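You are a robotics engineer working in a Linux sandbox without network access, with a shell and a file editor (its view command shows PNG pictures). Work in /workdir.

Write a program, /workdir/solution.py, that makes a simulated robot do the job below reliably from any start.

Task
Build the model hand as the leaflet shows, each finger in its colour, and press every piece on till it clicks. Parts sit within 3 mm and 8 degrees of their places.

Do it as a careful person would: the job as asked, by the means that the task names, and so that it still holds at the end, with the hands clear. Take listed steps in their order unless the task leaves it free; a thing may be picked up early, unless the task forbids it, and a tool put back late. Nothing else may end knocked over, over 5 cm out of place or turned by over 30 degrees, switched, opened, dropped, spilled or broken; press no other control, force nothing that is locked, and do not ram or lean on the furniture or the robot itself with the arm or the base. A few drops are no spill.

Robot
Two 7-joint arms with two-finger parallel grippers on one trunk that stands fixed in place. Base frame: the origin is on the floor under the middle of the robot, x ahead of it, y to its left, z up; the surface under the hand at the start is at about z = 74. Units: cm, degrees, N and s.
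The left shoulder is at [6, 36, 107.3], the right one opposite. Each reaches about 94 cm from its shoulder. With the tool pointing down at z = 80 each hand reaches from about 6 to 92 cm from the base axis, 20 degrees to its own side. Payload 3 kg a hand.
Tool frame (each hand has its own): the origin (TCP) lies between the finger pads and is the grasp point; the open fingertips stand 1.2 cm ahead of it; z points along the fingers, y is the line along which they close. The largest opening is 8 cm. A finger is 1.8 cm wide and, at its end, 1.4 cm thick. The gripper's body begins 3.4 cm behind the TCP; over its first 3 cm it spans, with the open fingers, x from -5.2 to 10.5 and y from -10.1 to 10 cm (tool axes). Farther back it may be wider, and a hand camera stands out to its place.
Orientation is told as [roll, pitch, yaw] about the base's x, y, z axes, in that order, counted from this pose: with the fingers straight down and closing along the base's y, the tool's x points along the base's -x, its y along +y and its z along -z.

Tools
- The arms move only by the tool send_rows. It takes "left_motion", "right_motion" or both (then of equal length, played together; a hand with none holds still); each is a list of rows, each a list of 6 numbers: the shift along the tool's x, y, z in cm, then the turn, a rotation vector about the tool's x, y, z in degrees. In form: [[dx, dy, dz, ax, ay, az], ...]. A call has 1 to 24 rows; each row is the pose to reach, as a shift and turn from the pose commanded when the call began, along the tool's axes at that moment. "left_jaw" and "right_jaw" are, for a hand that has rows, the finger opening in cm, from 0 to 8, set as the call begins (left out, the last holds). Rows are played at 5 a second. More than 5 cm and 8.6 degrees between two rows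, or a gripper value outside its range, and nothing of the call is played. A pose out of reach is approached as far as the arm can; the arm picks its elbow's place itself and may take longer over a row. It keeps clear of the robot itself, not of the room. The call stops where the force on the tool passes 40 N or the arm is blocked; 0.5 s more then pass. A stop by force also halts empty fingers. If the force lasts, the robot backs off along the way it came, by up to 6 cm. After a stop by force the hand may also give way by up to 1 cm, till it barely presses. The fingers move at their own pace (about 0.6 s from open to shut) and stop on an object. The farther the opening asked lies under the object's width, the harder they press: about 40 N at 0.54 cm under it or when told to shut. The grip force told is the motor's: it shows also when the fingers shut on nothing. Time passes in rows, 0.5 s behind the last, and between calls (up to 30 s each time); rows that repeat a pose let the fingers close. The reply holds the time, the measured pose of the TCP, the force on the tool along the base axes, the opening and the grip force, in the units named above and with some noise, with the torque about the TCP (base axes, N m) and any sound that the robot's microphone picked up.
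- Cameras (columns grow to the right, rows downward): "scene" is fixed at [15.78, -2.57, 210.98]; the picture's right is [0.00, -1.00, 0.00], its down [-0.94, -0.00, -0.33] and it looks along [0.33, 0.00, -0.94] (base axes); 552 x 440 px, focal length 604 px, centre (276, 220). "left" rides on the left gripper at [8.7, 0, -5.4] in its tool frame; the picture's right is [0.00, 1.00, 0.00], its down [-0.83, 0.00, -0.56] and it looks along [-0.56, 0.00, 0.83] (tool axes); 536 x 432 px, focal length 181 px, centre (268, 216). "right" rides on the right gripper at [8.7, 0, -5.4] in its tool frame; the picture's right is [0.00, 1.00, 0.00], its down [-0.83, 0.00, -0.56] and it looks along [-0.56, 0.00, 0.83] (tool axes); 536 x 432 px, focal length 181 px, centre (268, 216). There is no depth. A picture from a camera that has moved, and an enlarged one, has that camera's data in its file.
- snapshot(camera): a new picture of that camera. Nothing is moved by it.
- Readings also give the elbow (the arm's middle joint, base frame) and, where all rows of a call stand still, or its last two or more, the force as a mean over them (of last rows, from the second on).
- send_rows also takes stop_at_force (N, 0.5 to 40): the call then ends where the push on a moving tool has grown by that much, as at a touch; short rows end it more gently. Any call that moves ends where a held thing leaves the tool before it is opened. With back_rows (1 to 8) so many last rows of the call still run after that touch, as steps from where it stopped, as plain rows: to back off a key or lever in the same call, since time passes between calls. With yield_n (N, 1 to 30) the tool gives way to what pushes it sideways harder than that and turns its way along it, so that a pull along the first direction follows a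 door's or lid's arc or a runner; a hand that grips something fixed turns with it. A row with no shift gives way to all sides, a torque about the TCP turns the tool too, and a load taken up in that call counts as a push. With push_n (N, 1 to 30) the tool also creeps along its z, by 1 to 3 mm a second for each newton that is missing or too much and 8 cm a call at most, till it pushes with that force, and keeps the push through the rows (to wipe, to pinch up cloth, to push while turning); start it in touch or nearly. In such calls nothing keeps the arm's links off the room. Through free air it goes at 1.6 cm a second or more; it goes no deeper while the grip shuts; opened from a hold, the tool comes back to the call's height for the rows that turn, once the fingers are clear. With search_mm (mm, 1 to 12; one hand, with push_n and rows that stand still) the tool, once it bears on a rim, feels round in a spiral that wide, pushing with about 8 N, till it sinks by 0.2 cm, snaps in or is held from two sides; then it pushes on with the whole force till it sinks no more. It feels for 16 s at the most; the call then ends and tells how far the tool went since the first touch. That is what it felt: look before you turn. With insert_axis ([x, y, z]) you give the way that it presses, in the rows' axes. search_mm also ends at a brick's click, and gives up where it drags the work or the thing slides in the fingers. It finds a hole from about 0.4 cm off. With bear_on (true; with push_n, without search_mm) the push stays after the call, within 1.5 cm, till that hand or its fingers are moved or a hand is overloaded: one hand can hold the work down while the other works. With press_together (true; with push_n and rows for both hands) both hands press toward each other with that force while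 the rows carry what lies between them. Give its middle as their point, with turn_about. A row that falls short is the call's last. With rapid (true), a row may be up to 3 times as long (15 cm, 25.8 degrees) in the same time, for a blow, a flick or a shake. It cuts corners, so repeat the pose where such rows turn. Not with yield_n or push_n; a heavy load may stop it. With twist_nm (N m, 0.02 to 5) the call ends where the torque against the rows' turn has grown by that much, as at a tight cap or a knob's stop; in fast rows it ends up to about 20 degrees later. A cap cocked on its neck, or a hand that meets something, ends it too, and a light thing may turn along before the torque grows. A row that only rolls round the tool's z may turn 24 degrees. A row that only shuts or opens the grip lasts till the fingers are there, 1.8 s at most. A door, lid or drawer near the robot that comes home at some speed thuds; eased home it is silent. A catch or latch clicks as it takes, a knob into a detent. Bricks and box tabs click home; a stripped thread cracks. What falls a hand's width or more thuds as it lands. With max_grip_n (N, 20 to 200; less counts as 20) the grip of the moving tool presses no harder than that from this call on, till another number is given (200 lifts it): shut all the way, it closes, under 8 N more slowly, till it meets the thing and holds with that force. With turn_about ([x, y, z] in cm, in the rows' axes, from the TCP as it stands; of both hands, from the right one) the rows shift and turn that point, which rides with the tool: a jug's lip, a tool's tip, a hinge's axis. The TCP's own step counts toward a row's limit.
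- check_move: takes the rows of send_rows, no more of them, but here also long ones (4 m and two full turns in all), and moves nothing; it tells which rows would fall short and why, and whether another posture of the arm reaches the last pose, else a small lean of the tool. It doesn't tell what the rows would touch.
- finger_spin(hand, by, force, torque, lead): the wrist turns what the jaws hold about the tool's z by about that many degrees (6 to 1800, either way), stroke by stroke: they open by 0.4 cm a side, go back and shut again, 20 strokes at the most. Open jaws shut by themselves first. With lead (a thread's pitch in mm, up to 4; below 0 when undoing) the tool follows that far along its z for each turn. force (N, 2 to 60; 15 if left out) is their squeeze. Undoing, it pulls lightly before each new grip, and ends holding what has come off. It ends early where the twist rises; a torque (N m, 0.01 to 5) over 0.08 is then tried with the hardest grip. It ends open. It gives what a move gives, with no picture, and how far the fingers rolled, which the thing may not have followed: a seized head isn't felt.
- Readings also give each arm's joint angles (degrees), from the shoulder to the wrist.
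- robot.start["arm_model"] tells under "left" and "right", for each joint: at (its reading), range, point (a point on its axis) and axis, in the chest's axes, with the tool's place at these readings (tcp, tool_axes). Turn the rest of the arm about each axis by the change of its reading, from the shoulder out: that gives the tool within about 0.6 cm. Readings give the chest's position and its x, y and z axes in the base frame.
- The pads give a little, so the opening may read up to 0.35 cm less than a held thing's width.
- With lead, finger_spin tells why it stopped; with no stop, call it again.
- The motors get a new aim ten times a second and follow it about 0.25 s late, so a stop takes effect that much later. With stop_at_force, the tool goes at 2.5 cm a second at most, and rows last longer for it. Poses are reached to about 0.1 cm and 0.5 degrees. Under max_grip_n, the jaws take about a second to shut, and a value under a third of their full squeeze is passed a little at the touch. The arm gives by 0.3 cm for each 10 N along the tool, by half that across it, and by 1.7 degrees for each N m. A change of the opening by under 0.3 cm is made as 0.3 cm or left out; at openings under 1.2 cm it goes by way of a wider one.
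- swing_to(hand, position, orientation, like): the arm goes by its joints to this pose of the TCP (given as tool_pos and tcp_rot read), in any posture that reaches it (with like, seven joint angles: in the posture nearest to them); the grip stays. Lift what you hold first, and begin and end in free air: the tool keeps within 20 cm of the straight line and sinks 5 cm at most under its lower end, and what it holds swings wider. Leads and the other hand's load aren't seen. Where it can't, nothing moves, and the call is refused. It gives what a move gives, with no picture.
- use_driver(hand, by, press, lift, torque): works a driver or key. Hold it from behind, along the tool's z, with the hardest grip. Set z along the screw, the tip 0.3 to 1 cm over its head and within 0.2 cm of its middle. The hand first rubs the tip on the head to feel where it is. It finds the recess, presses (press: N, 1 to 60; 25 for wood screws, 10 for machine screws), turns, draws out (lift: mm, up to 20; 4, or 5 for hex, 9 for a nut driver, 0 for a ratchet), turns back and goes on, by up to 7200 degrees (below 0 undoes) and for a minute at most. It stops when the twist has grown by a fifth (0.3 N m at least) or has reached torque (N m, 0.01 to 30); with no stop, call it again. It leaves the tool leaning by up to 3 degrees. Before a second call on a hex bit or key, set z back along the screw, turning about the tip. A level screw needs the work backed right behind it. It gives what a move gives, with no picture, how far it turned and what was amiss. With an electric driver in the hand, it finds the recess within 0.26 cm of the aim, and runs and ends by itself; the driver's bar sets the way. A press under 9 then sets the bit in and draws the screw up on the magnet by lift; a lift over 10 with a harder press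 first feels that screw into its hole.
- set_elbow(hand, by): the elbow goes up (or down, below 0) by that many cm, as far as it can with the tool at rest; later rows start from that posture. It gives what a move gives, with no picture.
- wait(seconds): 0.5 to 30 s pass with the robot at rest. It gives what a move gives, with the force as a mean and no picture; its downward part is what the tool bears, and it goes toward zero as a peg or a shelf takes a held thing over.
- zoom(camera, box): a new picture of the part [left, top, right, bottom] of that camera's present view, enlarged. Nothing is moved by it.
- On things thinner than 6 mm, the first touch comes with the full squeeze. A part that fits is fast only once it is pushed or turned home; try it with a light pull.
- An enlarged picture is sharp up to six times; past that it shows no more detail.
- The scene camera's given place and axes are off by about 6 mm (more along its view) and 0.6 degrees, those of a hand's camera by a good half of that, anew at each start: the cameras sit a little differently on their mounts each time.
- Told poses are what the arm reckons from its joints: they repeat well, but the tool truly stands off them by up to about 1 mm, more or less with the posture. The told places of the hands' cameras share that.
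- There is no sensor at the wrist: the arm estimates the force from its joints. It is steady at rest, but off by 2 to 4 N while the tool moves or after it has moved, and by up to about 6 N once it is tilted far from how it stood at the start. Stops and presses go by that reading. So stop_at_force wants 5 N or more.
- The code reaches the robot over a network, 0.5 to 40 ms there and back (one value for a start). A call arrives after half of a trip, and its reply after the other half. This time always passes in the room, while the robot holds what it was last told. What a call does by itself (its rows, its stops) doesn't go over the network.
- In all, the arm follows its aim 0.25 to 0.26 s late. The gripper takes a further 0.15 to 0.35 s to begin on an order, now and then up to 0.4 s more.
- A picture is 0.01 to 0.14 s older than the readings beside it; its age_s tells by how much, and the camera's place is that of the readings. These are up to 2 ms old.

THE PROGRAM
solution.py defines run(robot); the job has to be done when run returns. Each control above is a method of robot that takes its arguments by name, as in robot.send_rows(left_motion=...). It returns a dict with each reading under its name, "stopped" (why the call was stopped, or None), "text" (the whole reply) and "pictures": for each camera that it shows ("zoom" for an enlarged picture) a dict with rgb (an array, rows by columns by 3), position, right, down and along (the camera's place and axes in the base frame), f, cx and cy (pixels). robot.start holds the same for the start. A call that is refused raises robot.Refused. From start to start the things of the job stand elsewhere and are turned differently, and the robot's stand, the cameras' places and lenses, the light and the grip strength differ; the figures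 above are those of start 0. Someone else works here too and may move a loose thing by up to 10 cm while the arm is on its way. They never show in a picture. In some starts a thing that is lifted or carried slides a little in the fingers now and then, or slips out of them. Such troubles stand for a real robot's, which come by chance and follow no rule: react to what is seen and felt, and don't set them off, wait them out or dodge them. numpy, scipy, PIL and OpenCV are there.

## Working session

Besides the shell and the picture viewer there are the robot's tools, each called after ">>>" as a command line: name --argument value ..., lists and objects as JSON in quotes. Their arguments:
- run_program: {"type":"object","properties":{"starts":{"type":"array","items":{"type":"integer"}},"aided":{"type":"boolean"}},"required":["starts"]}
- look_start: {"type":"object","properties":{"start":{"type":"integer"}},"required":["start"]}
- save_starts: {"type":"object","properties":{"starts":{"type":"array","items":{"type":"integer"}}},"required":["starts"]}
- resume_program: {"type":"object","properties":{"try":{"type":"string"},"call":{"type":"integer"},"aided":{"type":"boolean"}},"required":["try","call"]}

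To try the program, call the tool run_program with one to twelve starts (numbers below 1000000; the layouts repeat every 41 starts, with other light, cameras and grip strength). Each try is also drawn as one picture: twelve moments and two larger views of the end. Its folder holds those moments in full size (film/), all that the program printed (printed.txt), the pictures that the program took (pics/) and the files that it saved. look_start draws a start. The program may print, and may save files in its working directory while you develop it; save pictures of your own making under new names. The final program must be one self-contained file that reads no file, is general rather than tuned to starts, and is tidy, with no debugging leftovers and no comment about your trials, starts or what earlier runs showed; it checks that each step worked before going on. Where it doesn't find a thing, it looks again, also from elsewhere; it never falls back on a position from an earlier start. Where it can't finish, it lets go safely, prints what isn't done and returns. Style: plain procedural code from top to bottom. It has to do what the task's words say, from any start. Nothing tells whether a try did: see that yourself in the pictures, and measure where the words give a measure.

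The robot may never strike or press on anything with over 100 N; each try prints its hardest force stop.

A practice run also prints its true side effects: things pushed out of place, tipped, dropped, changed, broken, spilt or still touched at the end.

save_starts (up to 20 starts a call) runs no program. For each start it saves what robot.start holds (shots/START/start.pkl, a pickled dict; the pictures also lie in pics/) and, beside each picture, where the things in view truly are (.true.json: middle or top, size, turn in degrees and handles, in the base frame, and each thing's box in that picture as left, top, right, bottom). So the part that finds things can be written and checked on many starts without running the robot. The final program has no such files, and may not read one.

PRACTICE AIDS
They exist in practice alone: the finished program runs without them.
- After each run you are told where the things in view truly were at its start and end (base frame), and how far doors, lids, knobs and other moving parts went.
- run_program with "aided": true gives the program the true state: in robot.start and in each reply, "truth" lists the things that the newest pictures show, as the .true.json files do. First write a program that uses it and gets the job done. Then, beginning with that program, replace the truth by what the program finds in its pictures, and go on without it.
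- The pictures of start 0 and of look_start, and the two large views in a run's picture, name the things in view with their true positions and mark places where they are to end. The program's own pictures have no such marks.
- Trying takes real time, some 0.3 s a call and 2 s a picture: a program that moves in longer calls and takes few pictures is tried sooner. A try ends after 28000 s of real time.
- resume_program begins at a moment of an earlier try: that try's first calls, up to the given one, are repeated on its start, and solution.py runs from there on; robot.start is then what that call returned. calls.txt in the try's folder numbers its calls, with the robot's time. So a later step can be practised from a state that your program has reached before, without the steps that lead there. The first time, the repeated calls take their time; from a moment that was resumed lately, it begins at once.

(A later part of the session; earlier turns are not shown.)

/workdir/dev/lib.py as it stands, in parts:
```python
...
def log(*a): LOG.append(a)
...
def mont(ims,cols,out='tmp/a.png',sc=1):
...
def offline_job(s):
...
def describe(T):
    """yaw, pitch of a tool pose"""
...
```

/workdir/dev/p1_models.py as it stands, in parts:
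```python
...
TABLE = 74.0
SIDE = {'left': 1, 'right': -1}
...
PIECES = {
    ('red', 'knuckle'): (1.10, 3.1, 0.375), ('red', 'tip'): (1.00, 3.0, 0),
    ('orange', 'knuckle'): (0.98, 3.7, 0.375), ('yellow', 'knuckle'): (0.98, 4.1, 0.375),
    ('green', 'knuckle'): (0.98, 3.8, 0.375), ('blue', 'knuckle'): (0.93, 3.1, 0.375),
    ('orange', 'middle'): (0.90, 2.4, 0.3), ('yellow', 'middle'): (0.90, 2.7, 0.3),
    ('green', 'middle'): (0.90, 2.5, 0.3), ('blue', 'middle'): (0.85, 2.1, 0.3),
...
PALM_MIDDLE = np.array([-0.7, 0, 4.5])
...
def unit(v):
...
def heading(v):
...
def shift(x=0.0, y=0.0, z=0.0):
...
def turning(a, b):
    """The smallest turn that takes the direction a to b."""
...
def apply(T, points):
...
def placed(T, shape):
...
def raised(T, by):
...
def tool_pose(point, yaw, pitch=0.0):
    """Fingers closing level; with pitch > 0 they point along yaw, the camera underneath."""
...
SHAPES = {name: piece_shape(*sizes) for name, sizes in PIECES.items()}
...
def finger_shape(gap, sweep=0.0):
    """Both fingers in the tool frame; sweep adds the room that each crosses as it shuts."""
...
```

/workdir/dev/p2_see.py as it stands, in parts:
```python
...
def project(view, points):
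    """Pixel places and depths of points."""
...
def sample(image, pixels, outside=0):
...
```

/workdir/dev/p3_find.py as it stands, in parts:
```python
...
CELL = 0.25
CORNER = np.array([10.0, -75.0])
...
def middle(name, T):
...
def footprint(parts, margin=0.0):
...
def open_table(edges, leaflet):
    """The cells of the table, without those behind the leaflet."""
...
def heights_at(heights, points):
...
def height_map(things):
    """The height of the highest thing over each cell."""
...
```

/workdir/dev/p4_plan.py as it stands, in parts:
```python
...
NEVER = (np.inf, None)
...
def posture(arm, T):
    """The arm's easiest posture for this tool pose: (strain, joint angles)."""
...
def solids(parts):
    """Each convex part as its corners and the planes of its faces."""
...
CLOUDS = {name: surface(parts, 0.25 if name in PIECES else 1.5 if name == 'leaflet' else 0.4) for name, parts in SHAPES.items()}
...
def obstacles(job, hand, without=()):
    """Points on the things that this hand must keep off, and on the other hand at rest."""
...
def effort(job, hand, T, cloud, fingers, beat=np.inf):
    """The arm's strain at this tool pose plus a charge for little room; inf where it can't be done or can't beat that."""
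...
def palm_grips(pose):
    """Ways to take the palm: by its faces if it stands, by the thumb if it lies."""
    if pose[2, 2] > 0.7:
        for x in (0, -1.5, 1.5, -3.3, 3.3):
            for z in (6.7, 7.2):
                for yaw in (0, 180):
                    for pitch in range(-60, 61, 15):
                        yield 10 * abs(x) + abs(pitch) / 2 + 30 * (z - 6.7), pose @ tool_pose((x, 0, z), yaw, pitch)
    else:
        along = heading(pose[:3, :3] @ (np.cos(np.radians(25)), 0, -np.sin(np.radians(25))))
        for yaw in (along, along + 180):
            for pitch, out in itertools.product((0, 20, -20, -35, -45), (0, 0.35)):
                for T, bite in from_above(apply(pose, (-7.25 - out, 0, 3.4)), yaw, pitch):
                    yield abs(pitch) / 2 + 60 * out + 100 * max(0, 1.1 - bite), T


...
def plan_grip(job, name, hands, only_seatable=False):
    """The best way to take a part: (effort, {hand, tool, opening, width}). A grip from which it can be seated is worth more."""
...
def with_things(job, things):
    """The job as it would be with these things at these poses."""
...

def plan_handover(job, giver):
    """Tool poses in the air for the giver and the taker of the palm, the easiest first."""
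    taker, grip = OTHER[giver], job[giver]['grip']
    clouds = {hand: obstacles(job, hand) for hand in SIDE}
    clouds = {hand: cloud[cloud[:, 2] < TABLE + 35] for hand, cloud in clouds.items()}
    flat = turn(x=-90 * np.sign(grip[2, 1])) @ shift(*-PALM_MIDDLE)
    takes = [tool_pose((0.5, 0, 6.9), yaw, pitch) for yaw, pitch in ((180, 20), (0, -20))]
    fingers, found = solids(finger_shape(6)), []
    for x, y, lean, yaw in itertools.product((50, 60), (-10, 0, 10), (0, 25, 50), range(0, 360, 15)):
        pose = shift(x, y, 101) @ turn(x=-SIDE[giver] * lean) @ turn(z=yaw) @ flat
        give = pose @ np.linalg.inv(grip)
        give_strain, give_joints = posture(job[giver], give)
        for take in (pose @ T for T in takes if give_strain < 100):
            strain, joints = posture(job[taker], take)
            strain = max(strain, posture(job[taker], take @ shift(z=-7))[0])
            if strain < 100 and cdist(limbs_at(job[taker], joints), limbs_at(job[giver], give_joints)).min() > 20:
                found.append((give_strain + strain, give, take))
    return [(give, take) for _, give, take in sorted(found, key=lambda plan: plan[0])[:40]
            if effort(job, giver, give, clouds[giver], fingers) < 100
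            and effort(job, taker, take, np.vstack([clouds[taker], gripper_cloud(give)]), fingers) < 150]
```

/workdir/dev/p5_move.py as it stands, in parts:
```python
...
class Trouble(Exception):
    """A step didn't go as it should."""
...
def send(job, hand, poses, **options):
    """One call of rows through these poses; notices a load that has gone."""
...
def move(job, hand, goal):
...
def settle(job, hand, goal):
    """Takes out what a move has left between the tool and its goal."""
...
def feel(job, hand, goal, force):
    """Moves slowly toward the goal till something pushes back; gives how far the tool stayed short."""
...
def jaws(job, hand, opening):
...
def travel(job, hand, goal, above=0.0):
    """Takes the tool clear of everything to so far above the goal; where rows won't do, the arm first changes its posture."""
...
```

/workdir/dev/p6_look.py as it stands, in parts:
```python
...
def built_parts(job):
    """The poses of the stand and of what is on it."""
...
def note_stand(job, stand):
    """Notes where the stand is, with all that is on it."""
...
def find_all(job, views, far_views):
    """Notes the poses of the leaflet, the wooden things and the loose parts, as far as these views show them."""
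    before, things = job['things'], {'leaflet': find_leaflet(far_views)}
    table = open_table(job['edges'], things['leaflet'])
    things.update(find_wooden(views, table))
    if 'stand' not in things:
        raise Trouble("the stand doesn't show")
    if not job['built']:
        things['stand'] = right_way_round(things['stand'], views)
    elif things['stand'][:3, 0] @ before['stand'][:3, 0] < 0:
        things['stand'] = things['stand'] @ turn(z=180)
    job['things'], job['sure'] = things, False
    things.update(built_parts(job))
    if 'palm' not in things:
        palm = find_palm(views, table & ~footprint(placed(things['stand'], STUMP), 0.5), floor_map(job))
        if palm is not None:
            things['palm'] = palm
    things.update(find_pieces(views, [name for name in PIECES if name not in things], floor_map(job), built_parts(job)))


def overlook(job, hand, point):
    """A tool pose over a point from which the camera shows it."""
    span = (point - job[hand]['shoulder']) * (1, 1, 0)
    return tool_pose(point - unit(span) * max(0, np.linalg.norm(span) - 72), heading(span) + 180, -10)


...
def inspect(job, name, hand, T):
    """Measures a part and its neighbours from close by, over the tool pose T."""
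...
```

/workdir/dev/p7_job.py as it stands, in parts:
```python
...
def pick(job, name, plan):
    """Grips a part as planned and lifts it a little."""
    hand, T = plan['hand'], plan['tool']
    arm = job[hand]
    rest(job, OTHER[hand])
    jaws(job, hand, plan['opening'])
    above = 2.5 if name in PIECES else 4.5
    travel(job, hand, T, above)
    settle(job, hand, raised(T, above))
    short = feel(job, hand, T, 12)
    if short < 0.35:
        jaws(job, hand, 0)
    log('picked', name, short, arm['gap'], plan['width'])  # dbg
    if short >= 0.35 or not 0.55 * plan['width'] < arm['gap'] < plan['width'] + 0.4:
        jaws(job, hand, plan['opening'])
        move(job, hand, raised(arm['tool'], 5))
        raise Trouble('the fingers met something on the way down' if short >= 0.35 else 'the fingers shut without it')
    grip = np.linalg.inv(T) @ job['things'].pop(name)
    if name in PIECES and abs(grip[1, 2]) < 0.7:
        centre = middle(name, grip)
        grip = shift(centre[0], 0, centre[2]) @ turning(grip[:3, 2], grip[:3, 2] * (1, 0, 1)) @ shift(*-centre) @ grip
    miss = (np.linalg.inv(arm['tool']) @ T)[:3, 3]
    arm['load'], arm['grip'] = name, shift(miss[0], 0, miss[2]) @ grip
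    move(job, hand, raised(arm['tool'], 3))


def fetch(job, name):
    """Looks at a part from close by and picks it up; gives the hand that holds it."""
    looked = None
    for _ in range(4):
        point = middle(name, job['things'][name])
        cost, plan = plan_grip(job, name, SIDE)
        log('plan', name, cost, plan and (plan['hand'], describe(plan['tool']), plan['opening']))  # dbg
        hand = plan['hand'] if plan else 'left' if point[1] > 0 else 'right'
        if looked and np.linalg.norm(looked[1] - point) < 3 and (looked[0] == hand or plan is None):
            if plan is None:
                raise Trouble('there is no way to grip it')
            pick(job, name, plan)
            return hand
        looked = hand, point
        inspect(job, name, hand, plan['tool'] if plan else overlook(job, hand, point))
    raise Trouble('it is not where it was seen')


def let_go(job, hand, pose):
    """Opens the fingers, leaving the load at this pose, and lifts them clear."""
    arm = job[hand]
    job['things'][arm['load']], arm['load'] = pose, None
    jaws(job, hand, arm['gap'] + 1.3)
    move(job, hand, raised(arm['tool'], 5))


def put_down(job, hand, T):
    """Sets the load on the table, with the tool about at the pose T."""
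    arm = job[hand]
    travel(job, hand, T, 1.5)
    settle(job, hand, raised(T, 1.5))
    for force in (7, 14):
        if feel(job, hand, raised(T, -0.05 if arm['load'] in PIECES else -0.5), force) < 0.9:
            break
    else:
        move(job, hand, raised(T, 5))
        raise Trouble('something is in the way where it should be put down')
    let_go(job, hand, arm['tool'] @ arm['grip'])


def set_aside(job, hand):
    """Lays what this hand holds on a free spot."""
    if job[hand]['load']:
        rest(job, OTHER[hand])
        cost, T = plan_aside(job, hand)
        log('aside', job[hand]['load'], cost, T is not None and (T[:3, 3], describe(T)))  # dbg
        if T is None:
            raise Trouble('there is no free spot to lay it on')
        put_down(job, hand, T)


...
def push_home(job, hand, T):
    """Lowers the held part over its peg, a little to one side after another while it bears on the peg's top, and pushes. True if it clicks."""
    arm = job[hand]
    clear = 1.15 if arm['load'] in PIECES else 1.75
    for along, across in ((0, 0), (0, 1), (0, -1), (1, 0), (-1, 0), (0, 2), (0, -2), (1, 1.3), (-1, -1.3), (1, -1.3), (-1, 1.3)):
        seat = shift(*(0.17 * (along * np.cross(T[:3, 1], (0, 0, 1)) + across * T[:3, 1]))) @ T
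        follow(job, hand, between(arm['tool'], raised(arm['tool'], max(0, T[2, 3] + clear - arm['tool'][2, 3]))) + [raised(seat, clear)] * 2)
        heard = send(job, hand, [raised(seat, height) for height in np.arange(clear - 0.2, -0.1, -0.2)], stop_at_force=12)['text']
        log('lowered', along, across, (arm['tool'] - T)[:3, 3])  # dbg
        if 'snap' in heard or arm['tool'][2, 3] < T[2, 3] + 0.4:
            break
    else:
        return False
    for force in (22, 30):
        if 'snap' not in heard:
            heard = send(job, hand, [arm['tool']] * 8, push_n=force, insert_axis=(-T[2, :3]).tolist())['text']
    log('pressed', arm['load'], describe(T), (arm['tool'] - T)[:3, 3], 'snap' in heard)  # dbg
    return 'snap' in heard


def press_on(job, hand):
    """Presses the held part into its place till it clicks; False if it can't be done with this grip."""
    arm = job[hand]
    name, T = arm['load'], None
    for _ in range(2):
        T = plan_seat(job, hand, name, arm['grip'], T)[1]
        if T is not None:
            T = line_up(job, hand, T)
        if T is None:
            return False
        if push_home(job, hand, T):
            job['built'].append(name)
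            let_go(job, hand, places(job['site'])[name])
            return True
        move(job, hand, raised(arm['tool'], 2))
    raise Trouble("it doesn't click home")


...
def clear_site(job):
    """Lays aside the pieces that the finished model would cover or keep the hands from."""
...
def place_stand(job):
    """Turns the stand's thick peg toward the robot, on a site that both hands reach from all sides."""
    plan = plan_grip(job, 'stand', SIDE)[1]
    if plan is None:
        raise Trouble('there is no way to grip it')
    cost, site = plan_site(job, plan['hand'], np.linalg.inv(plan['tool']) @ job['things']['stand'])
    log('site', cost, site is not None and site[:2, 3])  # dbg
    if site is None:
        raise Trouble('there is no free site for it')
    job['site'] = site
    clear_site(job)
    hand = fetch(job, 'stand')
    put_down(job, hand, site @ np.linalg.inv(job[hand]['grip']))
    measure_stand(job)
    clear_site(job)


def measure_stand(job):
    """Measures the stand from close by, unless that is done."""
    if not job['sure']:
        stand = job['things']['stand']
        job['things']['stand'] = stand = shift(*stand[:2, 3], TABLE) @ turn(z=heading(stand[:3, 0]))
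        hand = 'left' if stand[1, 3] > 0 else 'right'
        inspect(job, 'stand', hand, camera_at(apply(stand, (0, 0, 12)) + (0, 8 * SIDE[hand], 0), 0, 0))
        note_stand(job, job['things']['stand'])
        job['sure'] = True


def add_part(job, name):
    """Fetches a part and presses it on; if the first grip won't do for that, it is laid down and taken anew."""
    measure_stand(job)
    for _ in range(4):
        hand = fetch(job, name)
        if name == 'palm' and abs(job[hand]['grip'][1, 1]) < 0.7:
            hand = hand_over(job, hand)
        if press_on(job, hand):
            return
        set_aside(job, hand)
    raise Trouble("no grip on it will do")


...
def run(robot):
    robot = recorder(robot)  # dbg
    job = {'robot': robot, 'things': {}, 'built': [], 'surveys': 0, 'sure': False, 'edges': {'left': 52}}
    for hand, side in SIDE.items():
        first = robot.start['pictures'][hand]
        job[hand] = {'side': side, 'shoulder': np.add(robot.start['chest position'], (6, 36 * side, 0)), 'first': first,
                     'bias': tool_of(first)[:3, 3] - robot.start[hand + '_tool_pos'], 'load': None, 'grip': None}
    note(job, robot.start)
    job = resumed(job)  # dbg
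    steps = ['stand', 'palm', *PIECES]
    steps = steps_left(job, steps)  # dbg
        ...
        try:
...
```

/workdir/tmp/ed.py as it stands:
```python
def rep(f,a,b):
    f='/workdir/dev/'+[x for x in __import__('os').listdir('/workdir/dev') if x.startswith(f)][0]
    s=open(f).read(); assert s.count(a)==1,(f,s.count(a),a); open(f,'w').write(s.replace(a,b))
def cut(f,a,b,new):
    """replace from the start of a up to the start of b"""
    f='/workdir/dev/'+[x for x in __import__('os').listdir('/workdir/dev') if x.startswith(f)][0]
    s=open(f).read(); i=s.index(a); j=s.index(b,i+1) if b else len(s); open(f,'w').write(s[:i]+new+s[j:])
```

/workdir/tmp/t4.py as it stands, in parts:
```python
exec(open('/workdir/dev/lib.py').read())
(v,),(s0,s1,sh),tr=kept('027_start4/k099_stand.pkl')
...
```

```bash
cd /workdir; cat > tmp/e.py <<'E'
exec(open('/workdir/tmp/ed.py').read())
cut('p7','def put_down(','def set_aside(','''def put_down(job, hand, T):
    """Sets the load on the table with the tool at the pose T, or higher if the load has slid down."""
    arm = job[hand]
    travel(job, hand, T, 2.5)
    settle(job, hand, raised(T, 2.5))
    for force in (8, 14):
        feel(job, hand, raised(T, -0.05 if arm['load'] in PIECES else -0.5), force)
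        short = arm['tool'][2, 3] - T[2, 3]
        if short < 0.4:
            break
    if short > 2:
        move(job, hand, raised(T, 5))
        raise Trouble('something is in the way where it should be put down')
    let_go(job, hand, raised(arm['tool'], -short) @ arm['grip'])


''')
cut('p7','def measure_stand(','def add_part(','')
rep('p7','''    measure_stand(job)
    for _ in range(4):''','''    for _ in range(4):''')
rep('p7','''    measure_stand(job)
    clear_site(job)''','''    note_stand(job, job['things']['stand'])
    clear_site(job)''')
rep('p7',"'surveys': 0, 'sure': False,","'surveys': 0,")
rep('p6','''    job['things'], job['sure'] = things, False
    things.update(built_parts(job))
''','''    job['things'] = things
    note_stand(job, things['stand'])
''')
rep('p7','''        heard = send(job, hand, [raised(seat, height) for height in np.arange(clear - 0.2, -0.1, -0.2)], stop_at_force=12)['text']
''','''        heard = send(job, hand, [raised(seat, height) for height in np.arange(clear - 0.2, -0.7, -0.2)], stop_at_force=12)['text']
''')
rep('p7','''        if 'snap' in heard or arm['tool'][2, 3] < T[2, 3] + 0.4:
            break
    else:
        return False
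    for force in (22, 30):
        if 'snap' not in heard:''','''        height = arm['tool'][2, 3] - T[2, 3]
        if 'snap' in heard or height < 0.58:
            break
    for force in (22, 30):
        if 'snap' not in heard and -0.35 < height < 0.58:''')
rep('p7','''        move(job, hand, raised(arm['tool'], 2))
    raise Trouble("it doesn't''','''        move(job, hand, raised(arm['tool'], 3))
    raise Trouble("it doesn't''')
E
python tmp/e.py; grep -n "'site'" dev/p*.py | cut -c1-170; python - <<'E'
import json,glob,numpy as np,pickle
for s in range(41):
    seen={}
    for f in glob.glob(f'/workdir/shots/{s}/pics/*.true.json'):
        for t in json.load(open(f))['things']: seen[t['name']]=t
    t=seen['printed palm']; c=np.array(t['centre']); S=pickle.load(open(f'/workdir/shots/{s}/start.pkl','rb'))
    sh=np.array(S['chest position'])+(6,36*np.sign(c[1]),0)
    ex=np.array([np.cos(np.radians(t['yaw'])),np.sin(np.radians(t['yaw']))])
    th=c[:2]-5.55*ex
    print(s,c,t['yaw'],t['tilt'],'dist %.0f thumb %.0f'%(np.linalg.norm((c-sh)[:2]),np.linalg.norm(th-sh[:2])),'shz %.0f'%sh[2])
E
```

```text
dev/p4_plan.py:174:    model = places(job['site'])
dev/p4_plan.py:299:    future = with_things(job, {'model': job['site']} if 'site' in job else {})
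dev/p6_look.py:48:    job['site'] = job['things']['stand'] = stand
dev/p7_job.py:122:    quality, rough = max((fit(shift(*(off * across)) @ job['site'], around, [view], spread) for off in (0, -0.6, 0.6)), key=lambda found: found[0])
dev/p7_job.py:124:    error = (seen - job['site'])[:3, 3]
dev/p7_job.py:125:    keep('stand', [view], job['site'], seen, around)  # dbg
dev/p7_job.py:129:    note_stand(job, shift(*(across * (across @ error))) @ job['site'])
dev/p7_job.py:130:    return dict(view, eye=view['eye'] + (job['site'] - seen)[:3, 3])
dev/p7_job.py:139:    point = apply(places(job['site'])[name], (0, 0, 2.3))
dev/p7_job.py:191:            let_go(job, hand, places(job['site'])[name])
dev/p7_job.py:203:            future = with_things(job, {'model': job['site']})
dev/p7_job.py:204:            covered = clearance(apply(job['things'][name], CLOUDS[name]), job['site'], solids(STAND_BASE)) < 1
dev/p7_job.py:215:    log('site', cost, site is not None and site[:2, 3])  # dbg
dev/p7_job.py:218:    job['site'] = site
0 [ 88.6 -25.2  75.2] 135.0 90 dist 83 thumb 87 shz 107
1 [ 81.5 -32.   75.2] 133.0 90 dist 76 thumb 79 shz 107
2 [ 72.2 -41.7  75.2] -82.0 90 dist 66 thumb 65 shz 107
3 [ 75.1 -19.7  75.8] 86.0 84 dist 71 thumb 70 shz 107
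4 [ 80.1 -13.5  75.2] 64.0 90 dist 77 thumb 74 shz 107
5 [ 83.6 -43.2  75.2] -161.0 90 dist 78 thumb 83 shz 107
6 [ 46.8 -24.9  75.2] 62.0 90 dist 42 thumb 39 shz 107
7 [ 81.1 -38.5  75.5] 139.0 87 dist 75 thumb 80 shz 107
8 [ 73.1 -26.7  79.3] -90.0 0 dist 68 thumb 69 shz 107
9 [ 81.  -42.9  75.2] -62.0 90 dist 75 thumb 72 shz 107
10 [79.5  0.  75.2] 64.0 90 dist 73 thumb 71 shz 107
11 [ 90.3 -27.7  75.2] -171.0 90 dist 85 thumb 90 shz 107
12 [ 92.9 -25.9  75.5] -125.0 86 dist 87 thumb 91 shz 107
13 [ 92.7 -26.2  78.7] -9.0 0 dist 87 thumb 82 shz 107
14 [ 53.6 -34.4  75.2] 70.0 90 dist 48 thumb 46 shz 107
15 [68.6 -7.7 75.2] -111.0 90 dist 69 thumb 73 shz 107
16 [ 76.9 -14.6  75.2] 87.0 90 dist 74 thumb 72 shz 107
17 [71.1 -7.2 75.2] 105.0 90 dist 71 thumb 71 shz 107
18 [ 81.5 -28.3  79.3] -90.0 0 dist 76 thumb 77 shz 107
19 [81.4 -6.9 75.2] -101.0 90 dist 81 thumb 84 shz 107
20 [ 63.8 -16.3  75.3] 6.0 89 dist 61 thumb 56 shz 107
21 [ 88.3 -16.4  75.6] -19.0 88 dist 85 thumb 80 shz 107
22 [ 84.9 -22.9  78.7] -5.0 0 dist 80 thumb 75 shz 107
23 [ 72.6 -14.3  75.2] 163.0 90 dist 70 thumb 75 shz 107
24 [65.8 -5.9 75.7] -94.0 90 dist 67 thumb 70 shz 107
25 [ 69.  -15.4  75.2] 38.0 90 dist 66 thumb 61 shz 107
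26 [ 78.5 -33.2  75.2] -107.0 90 dist 73 thumb 75 shz 107
27 [ 89.8 -27.9  75.5] 94.0 94 dist 84 thumb 84 shz 107
28 [ 88.9 -30.8  75.5] 62.0 94 dist 83 thumb 80 shz 107
29 [ 81.6 -14.3  75.2] 102.0 90 dist 79 thumb 78 shz 107
30 [ 76.3 -15.2  78.8] -125.0 13 dist 73 thumb 78 shz 107
31 [ 87.8 -21.2  75.6] 38.0 93 dist 83 thumb 78 shz 107
32 [ 83.3 -36.   75.2] 12.0 90 dist 77 thumb 72 shz 107
33 [ 79.7 -34.9  75.2] 96.0 90 dist 74 thumb 74 shz 107
34 [ 62.1 -10.4  75.2] 94.0 90 dist 62 thumb 60 shz 107
35 [ 81.6 -31.8  75.2] 39.0 90 dist 76 thumb 71 shz 107
36 [ 92.3 -21.3  78.7] 83.0 0 dist 88 thumb 86 shz 107
37 [ 87.8 -24.6  78.7] -116.0 0 dist 83 thumb 86 shz 107
38 [ 65.7 -19.8  75.2] 3.0 90 dist 62 thumb 56 shz 107
39 [ 86.1 -29.7  75.2] -50.0 90 dist 80 thumb 77 shz 107
40 [ 62.6 -51.2  75.2] -154.0 90 dist 59 thumb 63 shz 107
```

```bash
cd /workdir; python - <<'E'
exec(open('/workdir/tmp/ed.py').read())
rep('p4',"{'model': job['site']} if 'site' in job else {})","{'model': job['site']})")
E
cat > tmp/t5.py <<'E'
exec(open('/workdir/dev/lib.py').read())
ims=[]
for s in (0,5,11,12,19,27,21,28,13,36,37,31):
    c=json.load(open(glob.glob(f'shots/{s}/pics/*scene.json')[0])); rgb=cv2.imread(glob.glob(f'shots/{s}/pics/*scene.png')[0])
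    v={'eye':np.array(c['position']),'axes':np.array([c['right'],c['down'],c['along']]),'f':c['f'],'centre':np.array([c['cx'],c['cy']])}
    X,Y=np.meshgrid(np.arange(100,60,-0.1),np.arange(0,-50,-0.125),indexing='ij')
    im=sample(rgb,project(v,np.dstack([X,Y,0*X+75.5]))[0])
    for r in (80,88): cv2.ellipse(im,(int(36/0.125),int(94/0.1)),(int(r/0.125),int(r/0.1)),0,0,360,(255,255,0),1)
    cv2.putText(im,str(s),(5,20),0,0.7,(0,0,255),2); ims.append(im)
mont(ims,4)
E
python tmp/t5.py
```

```text
(no output)
```

View /workdir/tmp/a.png

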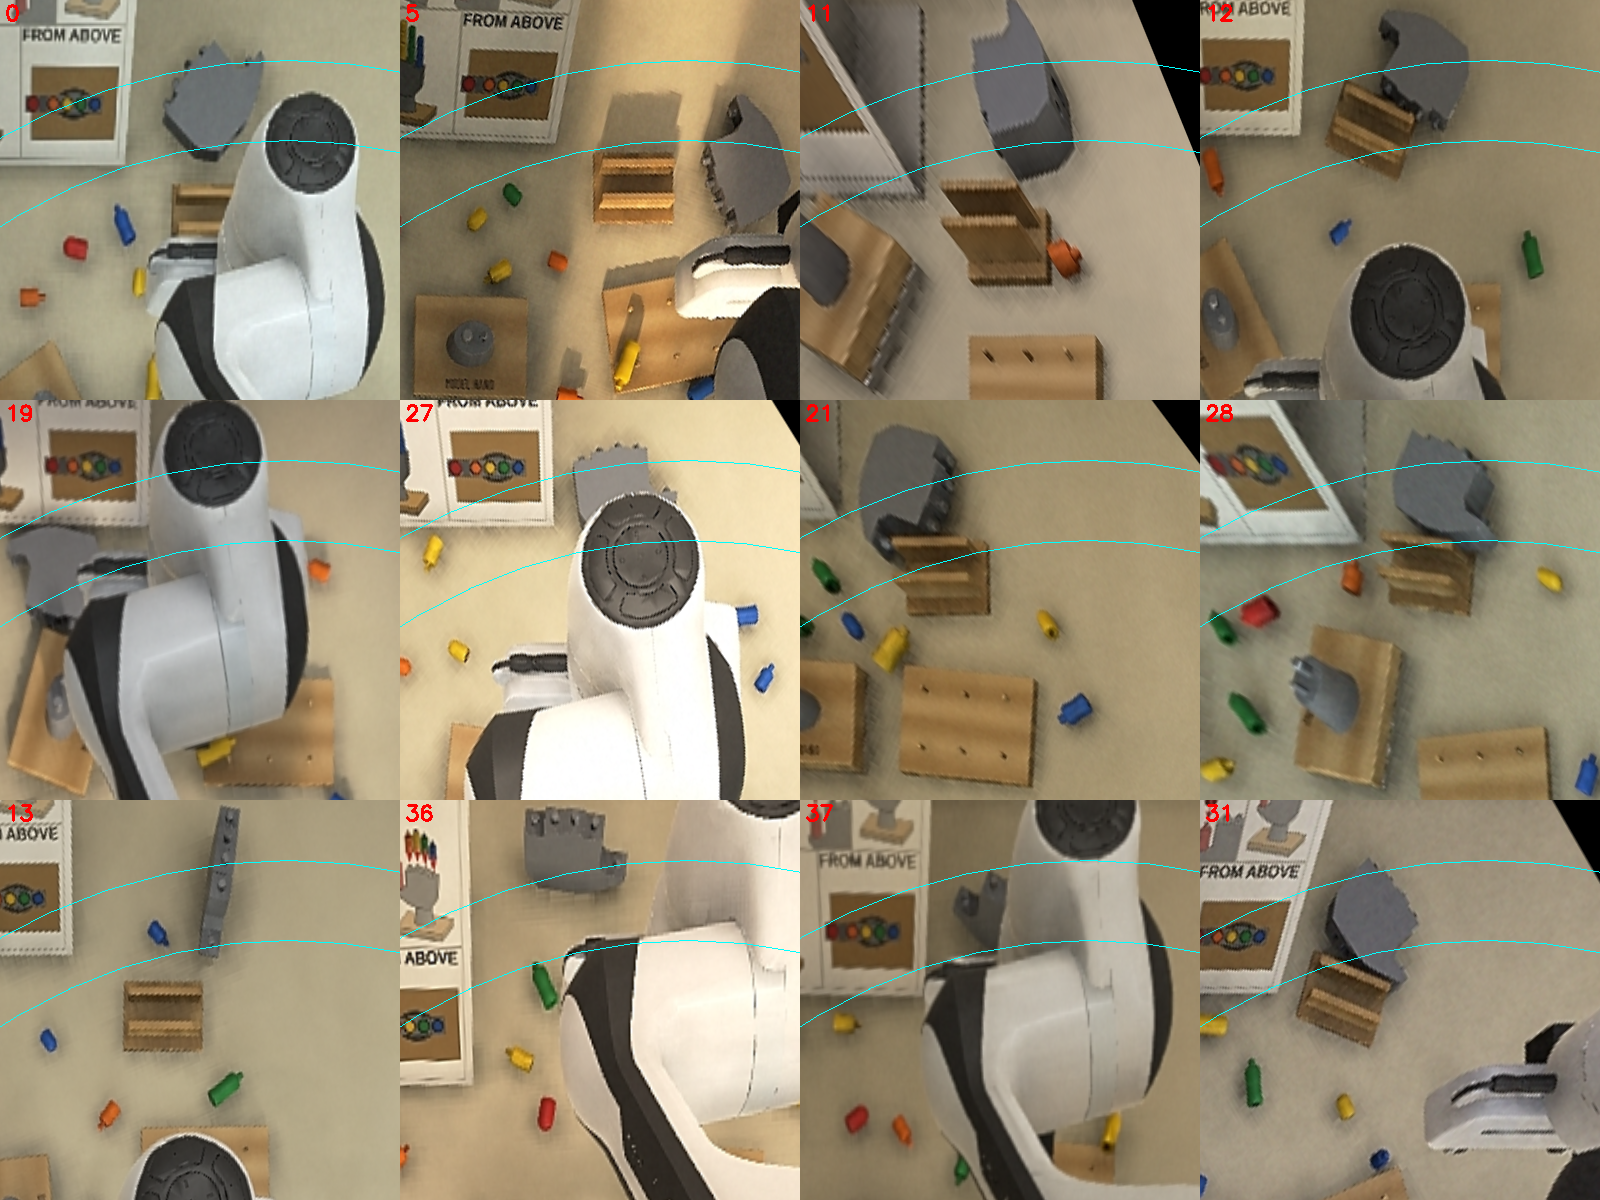

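```bash
cd /workdir; cat > tmp/e.py <<'E'
exec(open('/workdir/tmp/ed.py').read())
rep('p6',"np.linalg.norm(span) - 72), heading(span) + 180, -10)","np.linalg.norm(span) - 76), heading(span) + 180, -34)")
cut('p4','''        for x in (0, -1.5, 1.5, -3.3, 3.3):''','''    else:
        along''','''        for (x, z), yaw, pitch in itertools.product([(0, 6.7), (-1.5, 6.7), (1.5, 6.7), (0, 7.2), (-3.6, 6.7), (3.6, 6.2)], (0, 180), range(-60, 61, 15)):
            for askew in (0, -15, 15, -30, 30) if abs(x) > 3 else (0,):
                yield 10 * abs(x) + abs(pitch) / 2 + 30 * abs(z - 6.7) + 5 * abs(askew), pose @ tool_pose((x, 0, z), yaw + askew, pitch)
''')
rep('p4','''def plan_handover(''','''def plan_drag(job, hand):
    """Tool poses, a row apart, in which the shut fingertips slide the lying palm round the other things to where it can be gripped."""
    pose, shoulder = job['things']['palm'], job[hand]['shoulder']
    rest_of = {name: T for name, T in job['things'].items() if name != 'palm'}
    blocked = ndimage.binary_dilation((height_map(rest_of) > TABLE + 0.2) | ~open_table(job['edges'], rest_of['leaflet']), iterations=4)
    centre, thumb = apply(pose, [PALM_MIDDLE + (0.7, 1.2 * np.sign(pose[2, 1]), 0), (-7, 0, 3)])
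    offsets = np.dstack([*np.mgrid[-22:23, -22:23], np.zeros((45, 45))])
    reach, thumb_reach = (np.linalg.norm((offsets + point - shoulder)[..., :2], axis=2) for point in (centre, thumb))
    toll = 1 + 200 * heights_at(blocked, offsets[:, :, None] + apply(pose, CLOUDS['palm'][::8])).mean(2) + 99 * (reach > max(82, reach[22, 22] + 0.5))
    costs = np.where(offsets.any(2), np.inf, 0)
    for _ in range(22):
        costs = np.minimum(costs, ndimage.minimum_filter(costs, 3) + toll)
    charges = np.where((offsets % 3).any(2) | (costs < 3), np.inf, costs + 4 * np.maximum(0, thumb_reach - 72))
    goals = [np.unravel_index(k, charges.shape) for k in np.argsort(charges, None)[:8]]
    cell = min(goals, key=lambda cell: charges[cell] + min(600, plan_grip(with_things(job, {'palm': shift(*offsets[cell]) @ pose}), 'palm', [hand])[0]) / 4)
    path = [offsets[cell]]
    while costs[cell]:
        near = np.abs(offsets - path[0]).max(2) == 1
        cell = np.unravel_index(np.argmin(np.where(near, costs + np.linalg.norm(offsets, axis=2) / 100, np.inf)), costs.shape)
        path.insert(0, offsets[cell])
    cloud, fingers, best = obstacles(job, hand, ['palm']), solids(finger_shape(0)), NEVER
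    for inward, extra, pitch in itertools.product((0, 1.5, 2.7), (0, -20, 20), (-15, -30, -45, -55)):
        T = tool_pose(centre + inward * unit((shoulder - centre) * (1, 1, 0)), heading(shoulder - centre) + extra, pitch) @ shift(0.9, 0, -1.2)
        cost = 15 * inward + max(effort(job, hand, shift(*offset) @ T, cloud, fingers, best[0]) for offset in path[::3] + path[-1:])
        best = min(best, (cost, [shift(*offset) @ T for offset in path]), key=lambda plan: plan[0])
    return best[1]


def plan_handover(''')
rep('p7','''def fetch(job, name):''','''def drag_palm(job, hand):
    """Slides the lying palm to a better place, with the shut fingertips pressed on its face."""
    arm, path = job[hand], plan_drag(job, hand)
    log('drag', path and (path[0][:3, 3], path[-1][:3, 3], describe(path[0]), len(path)))  # dbg
    if path is None:
        raise Trouble('it is out of reach')
    jaws(job, hand, 0)
    travel(job, hand, path[0], 2)
    feel(job, hand, raised(path[0], -0.6), 7)
    start = arm['tool']
    slide = [shift(*(T - path[0])[:3, 3]) @ start for T in path]
    send(job, hand, slide + slide[-1:], push_n=10, insert_axis=(-start[2, :3]).tolist())
    job['things']['palm'] = shift(*(arm['tool'] - start)[:2, 3]) @ job['things']['palm']
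    move(job, hand, raised(arm['tool'], 4))


def fetch(job, name):''')
rep('p7','''            if plan is None:
                raise Trouble('there is no way to grip it')
            pick(job, name, plan)
            return hand
        looked = hand, point
        inspect(job, name, hand, plan['tool'] if plan else overlook(job, hand, point))
''','''            if plan:
                pick(job, name, plan)
                return hand
            if name != 'palm' or job['things'][name][2, 2] > 0.7:
                raise Trouble('there is no way to grip it')
            drag_palm(job, hand)
            looked = None
        else:
            looked = hand, point
            inspect(job, name, hand, plan['tool'] if plan else overlook(job, hand, point))
''')
rep('p7','''    looked = None
    for _ in range(4):''','''    looked = None
    for _ in range(8):''')
rep('p7','''    if name in PIECES and abs(grip[1, 2]) < 0.7:
        centre = middle(name, grip)
        grip = shift(centre[0], 0, centre[2]) @ turning(grip[:3, 2], grip[:3, 2] * (1, 0, 1)) @ shift(*-centre) @ grip
''','''    if name in PIECES and abs(grip[1, 2]) < 0.7:
        centre = middle(name, grip)
        grip = shift(centre[0], 0, centre[2]) @ turning(grip[:3, 2], grip[:3, 2] * (1, 0, 1)) @ shift(*-centre) @ grip
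    elif name == 'palm' and abs(grip[1, 1]) > 0.7:
        grip = turning(grip[:3, 1], (0, np.sign(grip[1, 1]), 0)) @ grip
        grip[1, 3] = 0
''')
E
python tmp/e.py; cat > tmp/t6.py <<'E'
exec(open('/workdir/dev/lib.py').read())
ims=[]
for s in (0,5,12,31):
    job=offline_job(s); note_stand(job,shift(48,0,TABLE)); t=time.time()
    print(s,plan_grip(job,'palm',SIDE)[0])
    path=plan_drag(job,'right'); print(time.time()-t, path and (path[0][:3,3],path[-1][:3,3],describe(path[0]),len(path),posture(job['right'],path[0])))
    im=cv2.cvtColor(np.clip((height_map(job['things'])-TABLE)*40,0,200).astype(np.uint8),cv2.COLOR_GRAY2BGR)
    if path:
        d=(path[-1]-path[0])[:3,3]; P=shift(*d)@job['things']['palm']
        im[footprint(placed(P,SHAPES['palm'])),1]=150
        print(plan_grip(with_things(job,{'palm':P}),'palm',SIDE)[0])
        for T in path: cv2.circle(im,tuple(int(x) for x in ((T[:2,3]-CORNER)/CELL)[::-1]),1,(0,0,255),-1)
    ims.append(cv2.resize(im[160:380,40:280][::-1,::-1],None,fx=1.6,fy=1.6))
mont(ims,4)
E
python tmp/t6.py
```

```text
0 inf
0.41762542724609375 (array([ 87.17, -24.34,  77.8 ]), array([ 72.17, -42.34,  77.8 ]), (-152, -45), 22, (np.float64(10.196266636335807), array([13.59, 64.85, -4.01, 69.07, 83.1 , 14.18, 88.  ])))
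232.79769417320898
5 inf
0.24570465087890625 (array([ 83.06, -44.28,  77.78]), array([ 68.06, -50.28,  77.78]), (154, -15), 16, (np.float64(5.1739830740791515), array([  -5.5 ,   57.7 ,   -0.29,   77.55,   -9.6 ,   31.01, -152.  ])))
205.7956406999511
12 inf
0.6456270217895508 (array([ 91.97, -27.45,  78.07]), array([ 76.97, -48.45,  78.07]), (-174, -45), 22, (np.float64(7.1987359453347395), array([   5.45,   74.19,    0.19,   61.08,   -1.27,   -0.27, -179.  ])))
207.1015274345664
31 718.9473561043117
0.5579798221588135 (array([ 87.59, -20.34,  77.96]), array([ 81.59, -32.34,  77.96]), (-149, -45), 13, (np.float64(20.448109387319132), array([12.48, 66.53,  1.74, 66.49, 72.49, 11.84, 94.  ])))
203.72437218550292
```

View /workdir/tmp/a.png

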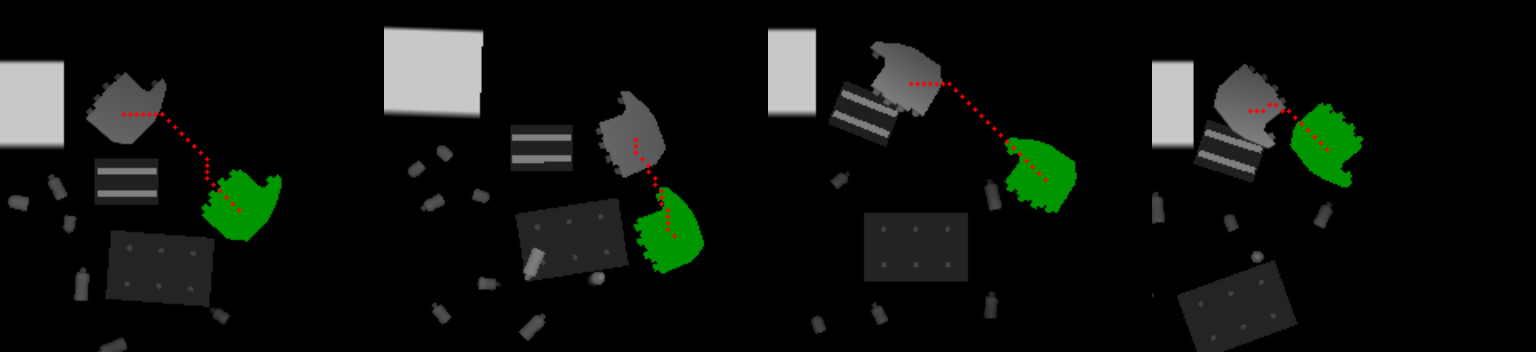

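```bash
cd /workdir; cat > tmp/e.py <<'E'
exec(open('/workdir/tmp/ed.py').read())
cut('p7','def fetch(','def let_go(','''def fetch(job, name):
    """Looks at a part from close by and picks it up; gives the hand that holds it."""
    looked = None
    for _ in range(8):
        point = middle(name, job['things'][name])
        cost, plan = plan_grip(job, name, SIDE)
        log('plan', name, cost, plan and (plan['hand'], describe(plan['tool']), plan['opening']))  # dbg
        hand = plan['hand'] if plan else 'left' if point[1] > 0 else 'right'
        if not (looked and np.linalg.norm(looked[1] - point) < 3 and (looked[0] == hand or plan is None)):
            looked = hand, point
            inspect(job, name, hand, plan['tool'] if plan else overlook(job, hand, point))
        elif name == 'palm' and cost > 500 and job['things'][name][2, 2] < 0.7:
            drag_palm(job, hand)
            looked = None
        elif plan is None:
            raise Trouble('there is no way to grip it')
        else:
            pick(job, name, plan)
            return hand
    raise Trouble('it is not where it was seen')


''')
E
python tmp/e.py; python dev/build.py PATIENCE=2 LAST=2
```

```text
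1736 lines
```

>>> run_program --starts '[0,12,36]' --aided true

```text
start 0: the program ran to its end; ended at 212 s after 157 calls; force stops 0; side effects: none; picture: runs/028_start0/film.png
truly, at the start (base frame, cm): wrist stand middle [55.3, -4.6, 77.8], turned -148.0 degrees; printed palm middle [88.6, -25.2, 75.2], turned 135.0 degrees; red knuckle joint middle [62.1, 34.4, 75.0], turned 57.0 degrees; red finger tip middle [73.3, -7.9, 74.9], turned 170.0 degrees; orange knuckle joint middle [76.1, 7.8, 74.9], turned -56.0 degrees; orange finger joint middle [68.4, -2.7, 74.9], turned 2.0 degrees; orange finger tip middle [73.0, 16.3, 74.8], turned -172.0 degrees; yellow knuckle joint middle [60.5, -17.9, 74.9], turned 86.0 degrees; yellow finger joint middle [78.0, 14.1, 74.9], turned -46.0 degrees; yellow finger tip middle [69.9, -15.9, 74.8], turned -98.0 degrees; green knuckle joint middle [50.5, -22.6, 74.9], turned -157.0 degrees; green finger joint middle [51.9, 24.9, 74.9], turned 142.0 degrees; green finger tip middle [70.6, 10.4, 74.8], turned -73.0 degrees; blue knuckle joint middle [75.8, -13.9, 74.9], turned 118.0 degrees; blue finger joint middle [55.8, -39.3, 74.8], turned 149.0 degrees; blue finger tip middle [68.0, 5.3, 74.7], turned -64.0 degrees
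truly, at the end (base frame, cm): wrist stand middle [48.2, -2.1, 77.8], turned 0.0 degrees; printed palm middle [46.5, -2.1, 85.0], turned 1.0 degrees; red knuckle joint middle [62.1, 34.4, 75.0], turned 57.0 degrees; red finger tip middle [73.3, -7.9, 74.9], turned 170.0 degrees; orange knuckle joint middle [76.1, 7.8, 74.9], turned -56.0 degrees; orange finger joint middle [68.4, -2.7, 74.9], turned 2.0 degrees; orange finger tip middle [73.0, 16.3, 74.8], turned -172.0 degrees; yellow knuckle joint middle [60.5, -17.9, 74.9], turned 86.0 degrees; yellow finger joint middle [78.0, 14.1, 74.9], turned -46.0 degrees; yellow finger tip middle [69.9, -15.9, 74.8], turned -98.0 degrees; green knuckle joint middle [50.5, -22.6, 74.9], turned -157.0 degrees; green finger joint middle [51.9, 24.9, 74.9], turned 142.0 degrees; green finger tip middle [70.6, 10.4, 74.8], turned -73.0 degrees; blue knuckle joint middle [75.8, -13.9, 74.9], turned 118.0 degrees; blue finger joint middle [55.8, -39.3, 74.8], turned 149.0 degrees; blue finger tip middle [68.0, 5.3, 74.7], turned -64.0 degrees
stand: the fingers shut without it
The model hand is built.

start 12: the program ran to its end; ended at 164 s after 113 calls; force stops 0; side effects: none; picture: runs/028_start12/film.png
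truly, at the start (base frame, cm): wrist stand middle [67.6, -1.6, 77.8], turned -149.0 degrees; printed palm middle [92.9, -25.9, 75.5], turned -125.0 degrees; red knuckle joint middle [83.4, 13.9, 75.0], turned -99.0 degrees; red finger tip middle [79.5, 27.1, 74.9], turned 144.0 degrees; orange knuckle joint middle [82.7, -0.8, 74.9], turned -70.0 degrees; orange finger joint middle [56.2, -22.5, 74.9], turned 117.0 degrees; orange finger tip middle [76.6, 18.8, 74.8], turned -37.0 degrees; yellow knuckle joint middle [81.5, 4.6, 74.9], turned 102.0 degrees; yellow finger joint middle [64.5, 16.4, 75.8], turned -166.0 degrees; yellow finger tip middle [54.4, -13.1, 74.8], turned 110.0 degrees; green knuckle joint middle [74.7, -40.3, 74.9], turned 105.0 degrees; green finger joint middle [61.8, 28.7, 75.8], turned -65.0 degrees; green finger tip middle [60.4, 10.9, 75.7], turned -104.0 degrees; blue knuckle joint middle [57.4, -40.0, 74.9], turned 84.0 degrees; blue finger joint middle [77.1, -16.7, 74.8], turned 39.0 degrees; blue finger tip middle [42.1, 14.0, 74.7], turned -30.0 degrees
truly, at the end (base frame, cm): wrist stand middle [48.0, 0.0, 77.8], turned 0.0 degrees; printed palm middle [46.3, 0.0, 85.0], turned 0.0 degrees; red knuckle joint middle [83.4, 13.9, 75.0], turned -99.0 degrees; red finger tip middle [79.5, 27.1, 74.9], turned 144.0 degrees; orange knuckle joint middle [82.7, -0.8, 74.9], turned -70.0 degrees; orange finger joint middle [56.2, -22.5, 74.9], turned 117.0 degrees; orange finger tip middle [76.6, 18.8, 74.8], turned -37.0 degrees; yellow knuckle joint middle [81.5, 4.6, 74.9], turned 102.0 degrees; yellow finger joint middle [64.5, 16.4, 75.8], turned -166.0 degrees; yellow finger tip middle [54.4, -13.1, 74.8], turned 110.0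 degrees; green knuckle joint middle [74.7, -40.3, 74.9], turned 105.0 degrees; green finger joint middle [61.8, 28.7, 75.8], turned -65.0 degrees; green finger tip middle [60.4, 10.9, 75.7], turned -104.0 degrees; blue knuckle joint middle [57.4, -40.0, 74.9], turned 84.0 degrees; blue finger joint middle [77.1, -16.7, 74.8], turned 39.0 degrees; blue finger tip middle [42.1, 14.0, 74.7], turned -30.0 degrees
The model hand is built.

start 36: the program crashed; ended at 145 s after 109 calls; force stops 0; side effects: none; picture: runs/028_start36/film.png
truly, at the start (base frame, cm): wrist stand middle [52.8, -14.5, 77.8], turned 83.0 degrees; printed palm middle [92.3, -21.3, 78.7], turned 83.0 degrees; red knuckle joint middle [55.7, 17.9, 75.1], turned -170.0 degrees; red finger tip middle [68.4, -18.0, 74.9], turned -101.0 degrees; orange knuckle joint middle [55.8, 30.8, 74.9], turned 161.0 degrees; orange finger joint middle [64.3, 0.3, 74.9], turned 42.0 degrees; orange finger tip middle [52.7, 17.0, 74.8], turned -9.0 degrees; yellow knuckle joint middle [70.4, -49.0, 74.9], turned 179.0 degrees; yellow finger joint middle [74.2, -14.6, 74.9], turned 156.0 degrees; yellow finger tip middle [41.7, -23.5, 74.8], turned -103.0 degrees; green knuckle joint middle [81.5, -17.6, 74.9], turned 118.0 degrees; green finger joint middle [66.1, 4.6, 75.8], turned 40.0 degrees; green finger tip middle [46.3, 3.9, 74.8], turned 2.0 degrees; blue knuckle joint middle [58.7, -41.7, 75.9], turned -81.0 degrees; blue finger joint middle [54.6, 3.9, 74.8], turned 95.0 degrees; blue finger tip middle [46.5, 17.9, 74.7], turned 151.0 degrees
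truly, at the end (base frame, cm): wrist stand middle [48.0, -10.0, 77.8], turned -1.0 degrees; printed palm middle [36.9, -41.0, 78.7], turned 171.0 degrees; red knuckle joint middle [55.7, 17.9, 75.1], turned -170.0 degrees; red finger tip middle [68.4, -18.0, 74.9], turned -101.0 degrees; orange knuckle joint middle [55.8, 30.8, 74.9], turned 161.0 degrees; orange finger joint middle [64.3, 0.3, 74.9], turned 42.0 degrees; orange finger tip middle [52.7, 17.0, 74.8], turned -9.0 degrees; yellow knuckle joint middle [70.4, -49.0, 74.9], turned 179.0 degrees; yellow finger joint middle [74.2, -14.6, 74.9], turned 156.0 degrees; yellow finger tip middle [41.7, -23.5, 74.8], turned -103.0 degrees; green knuckle joint middle [81.5, -17.6, 74.9], turned 118.0 degrees; green finger joint middle [66.1, 4.6, 75.8], turned 40.0 degrees; green finger tip middle [46.3, 3.9, 74.8], turned 2.0 degrees; blue knuckle joint middle [58.7, -41.7, 75.9], turned -81.0 degrees; blue finger joint middle [54.6, 3.9, 74.8], turned 95.0 degrees; blue finger tip middle [46.5, 17.9, 74.7], turned 151.0 degrees
solution.py:797: RuntimeWarning: invalid value encountered in arccos
  lean = np.degrees(np.arccos(-grip[2, 2]))
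palm: no way there for the right hand
palm: it doesn't show on the table
stopped at trouble
```

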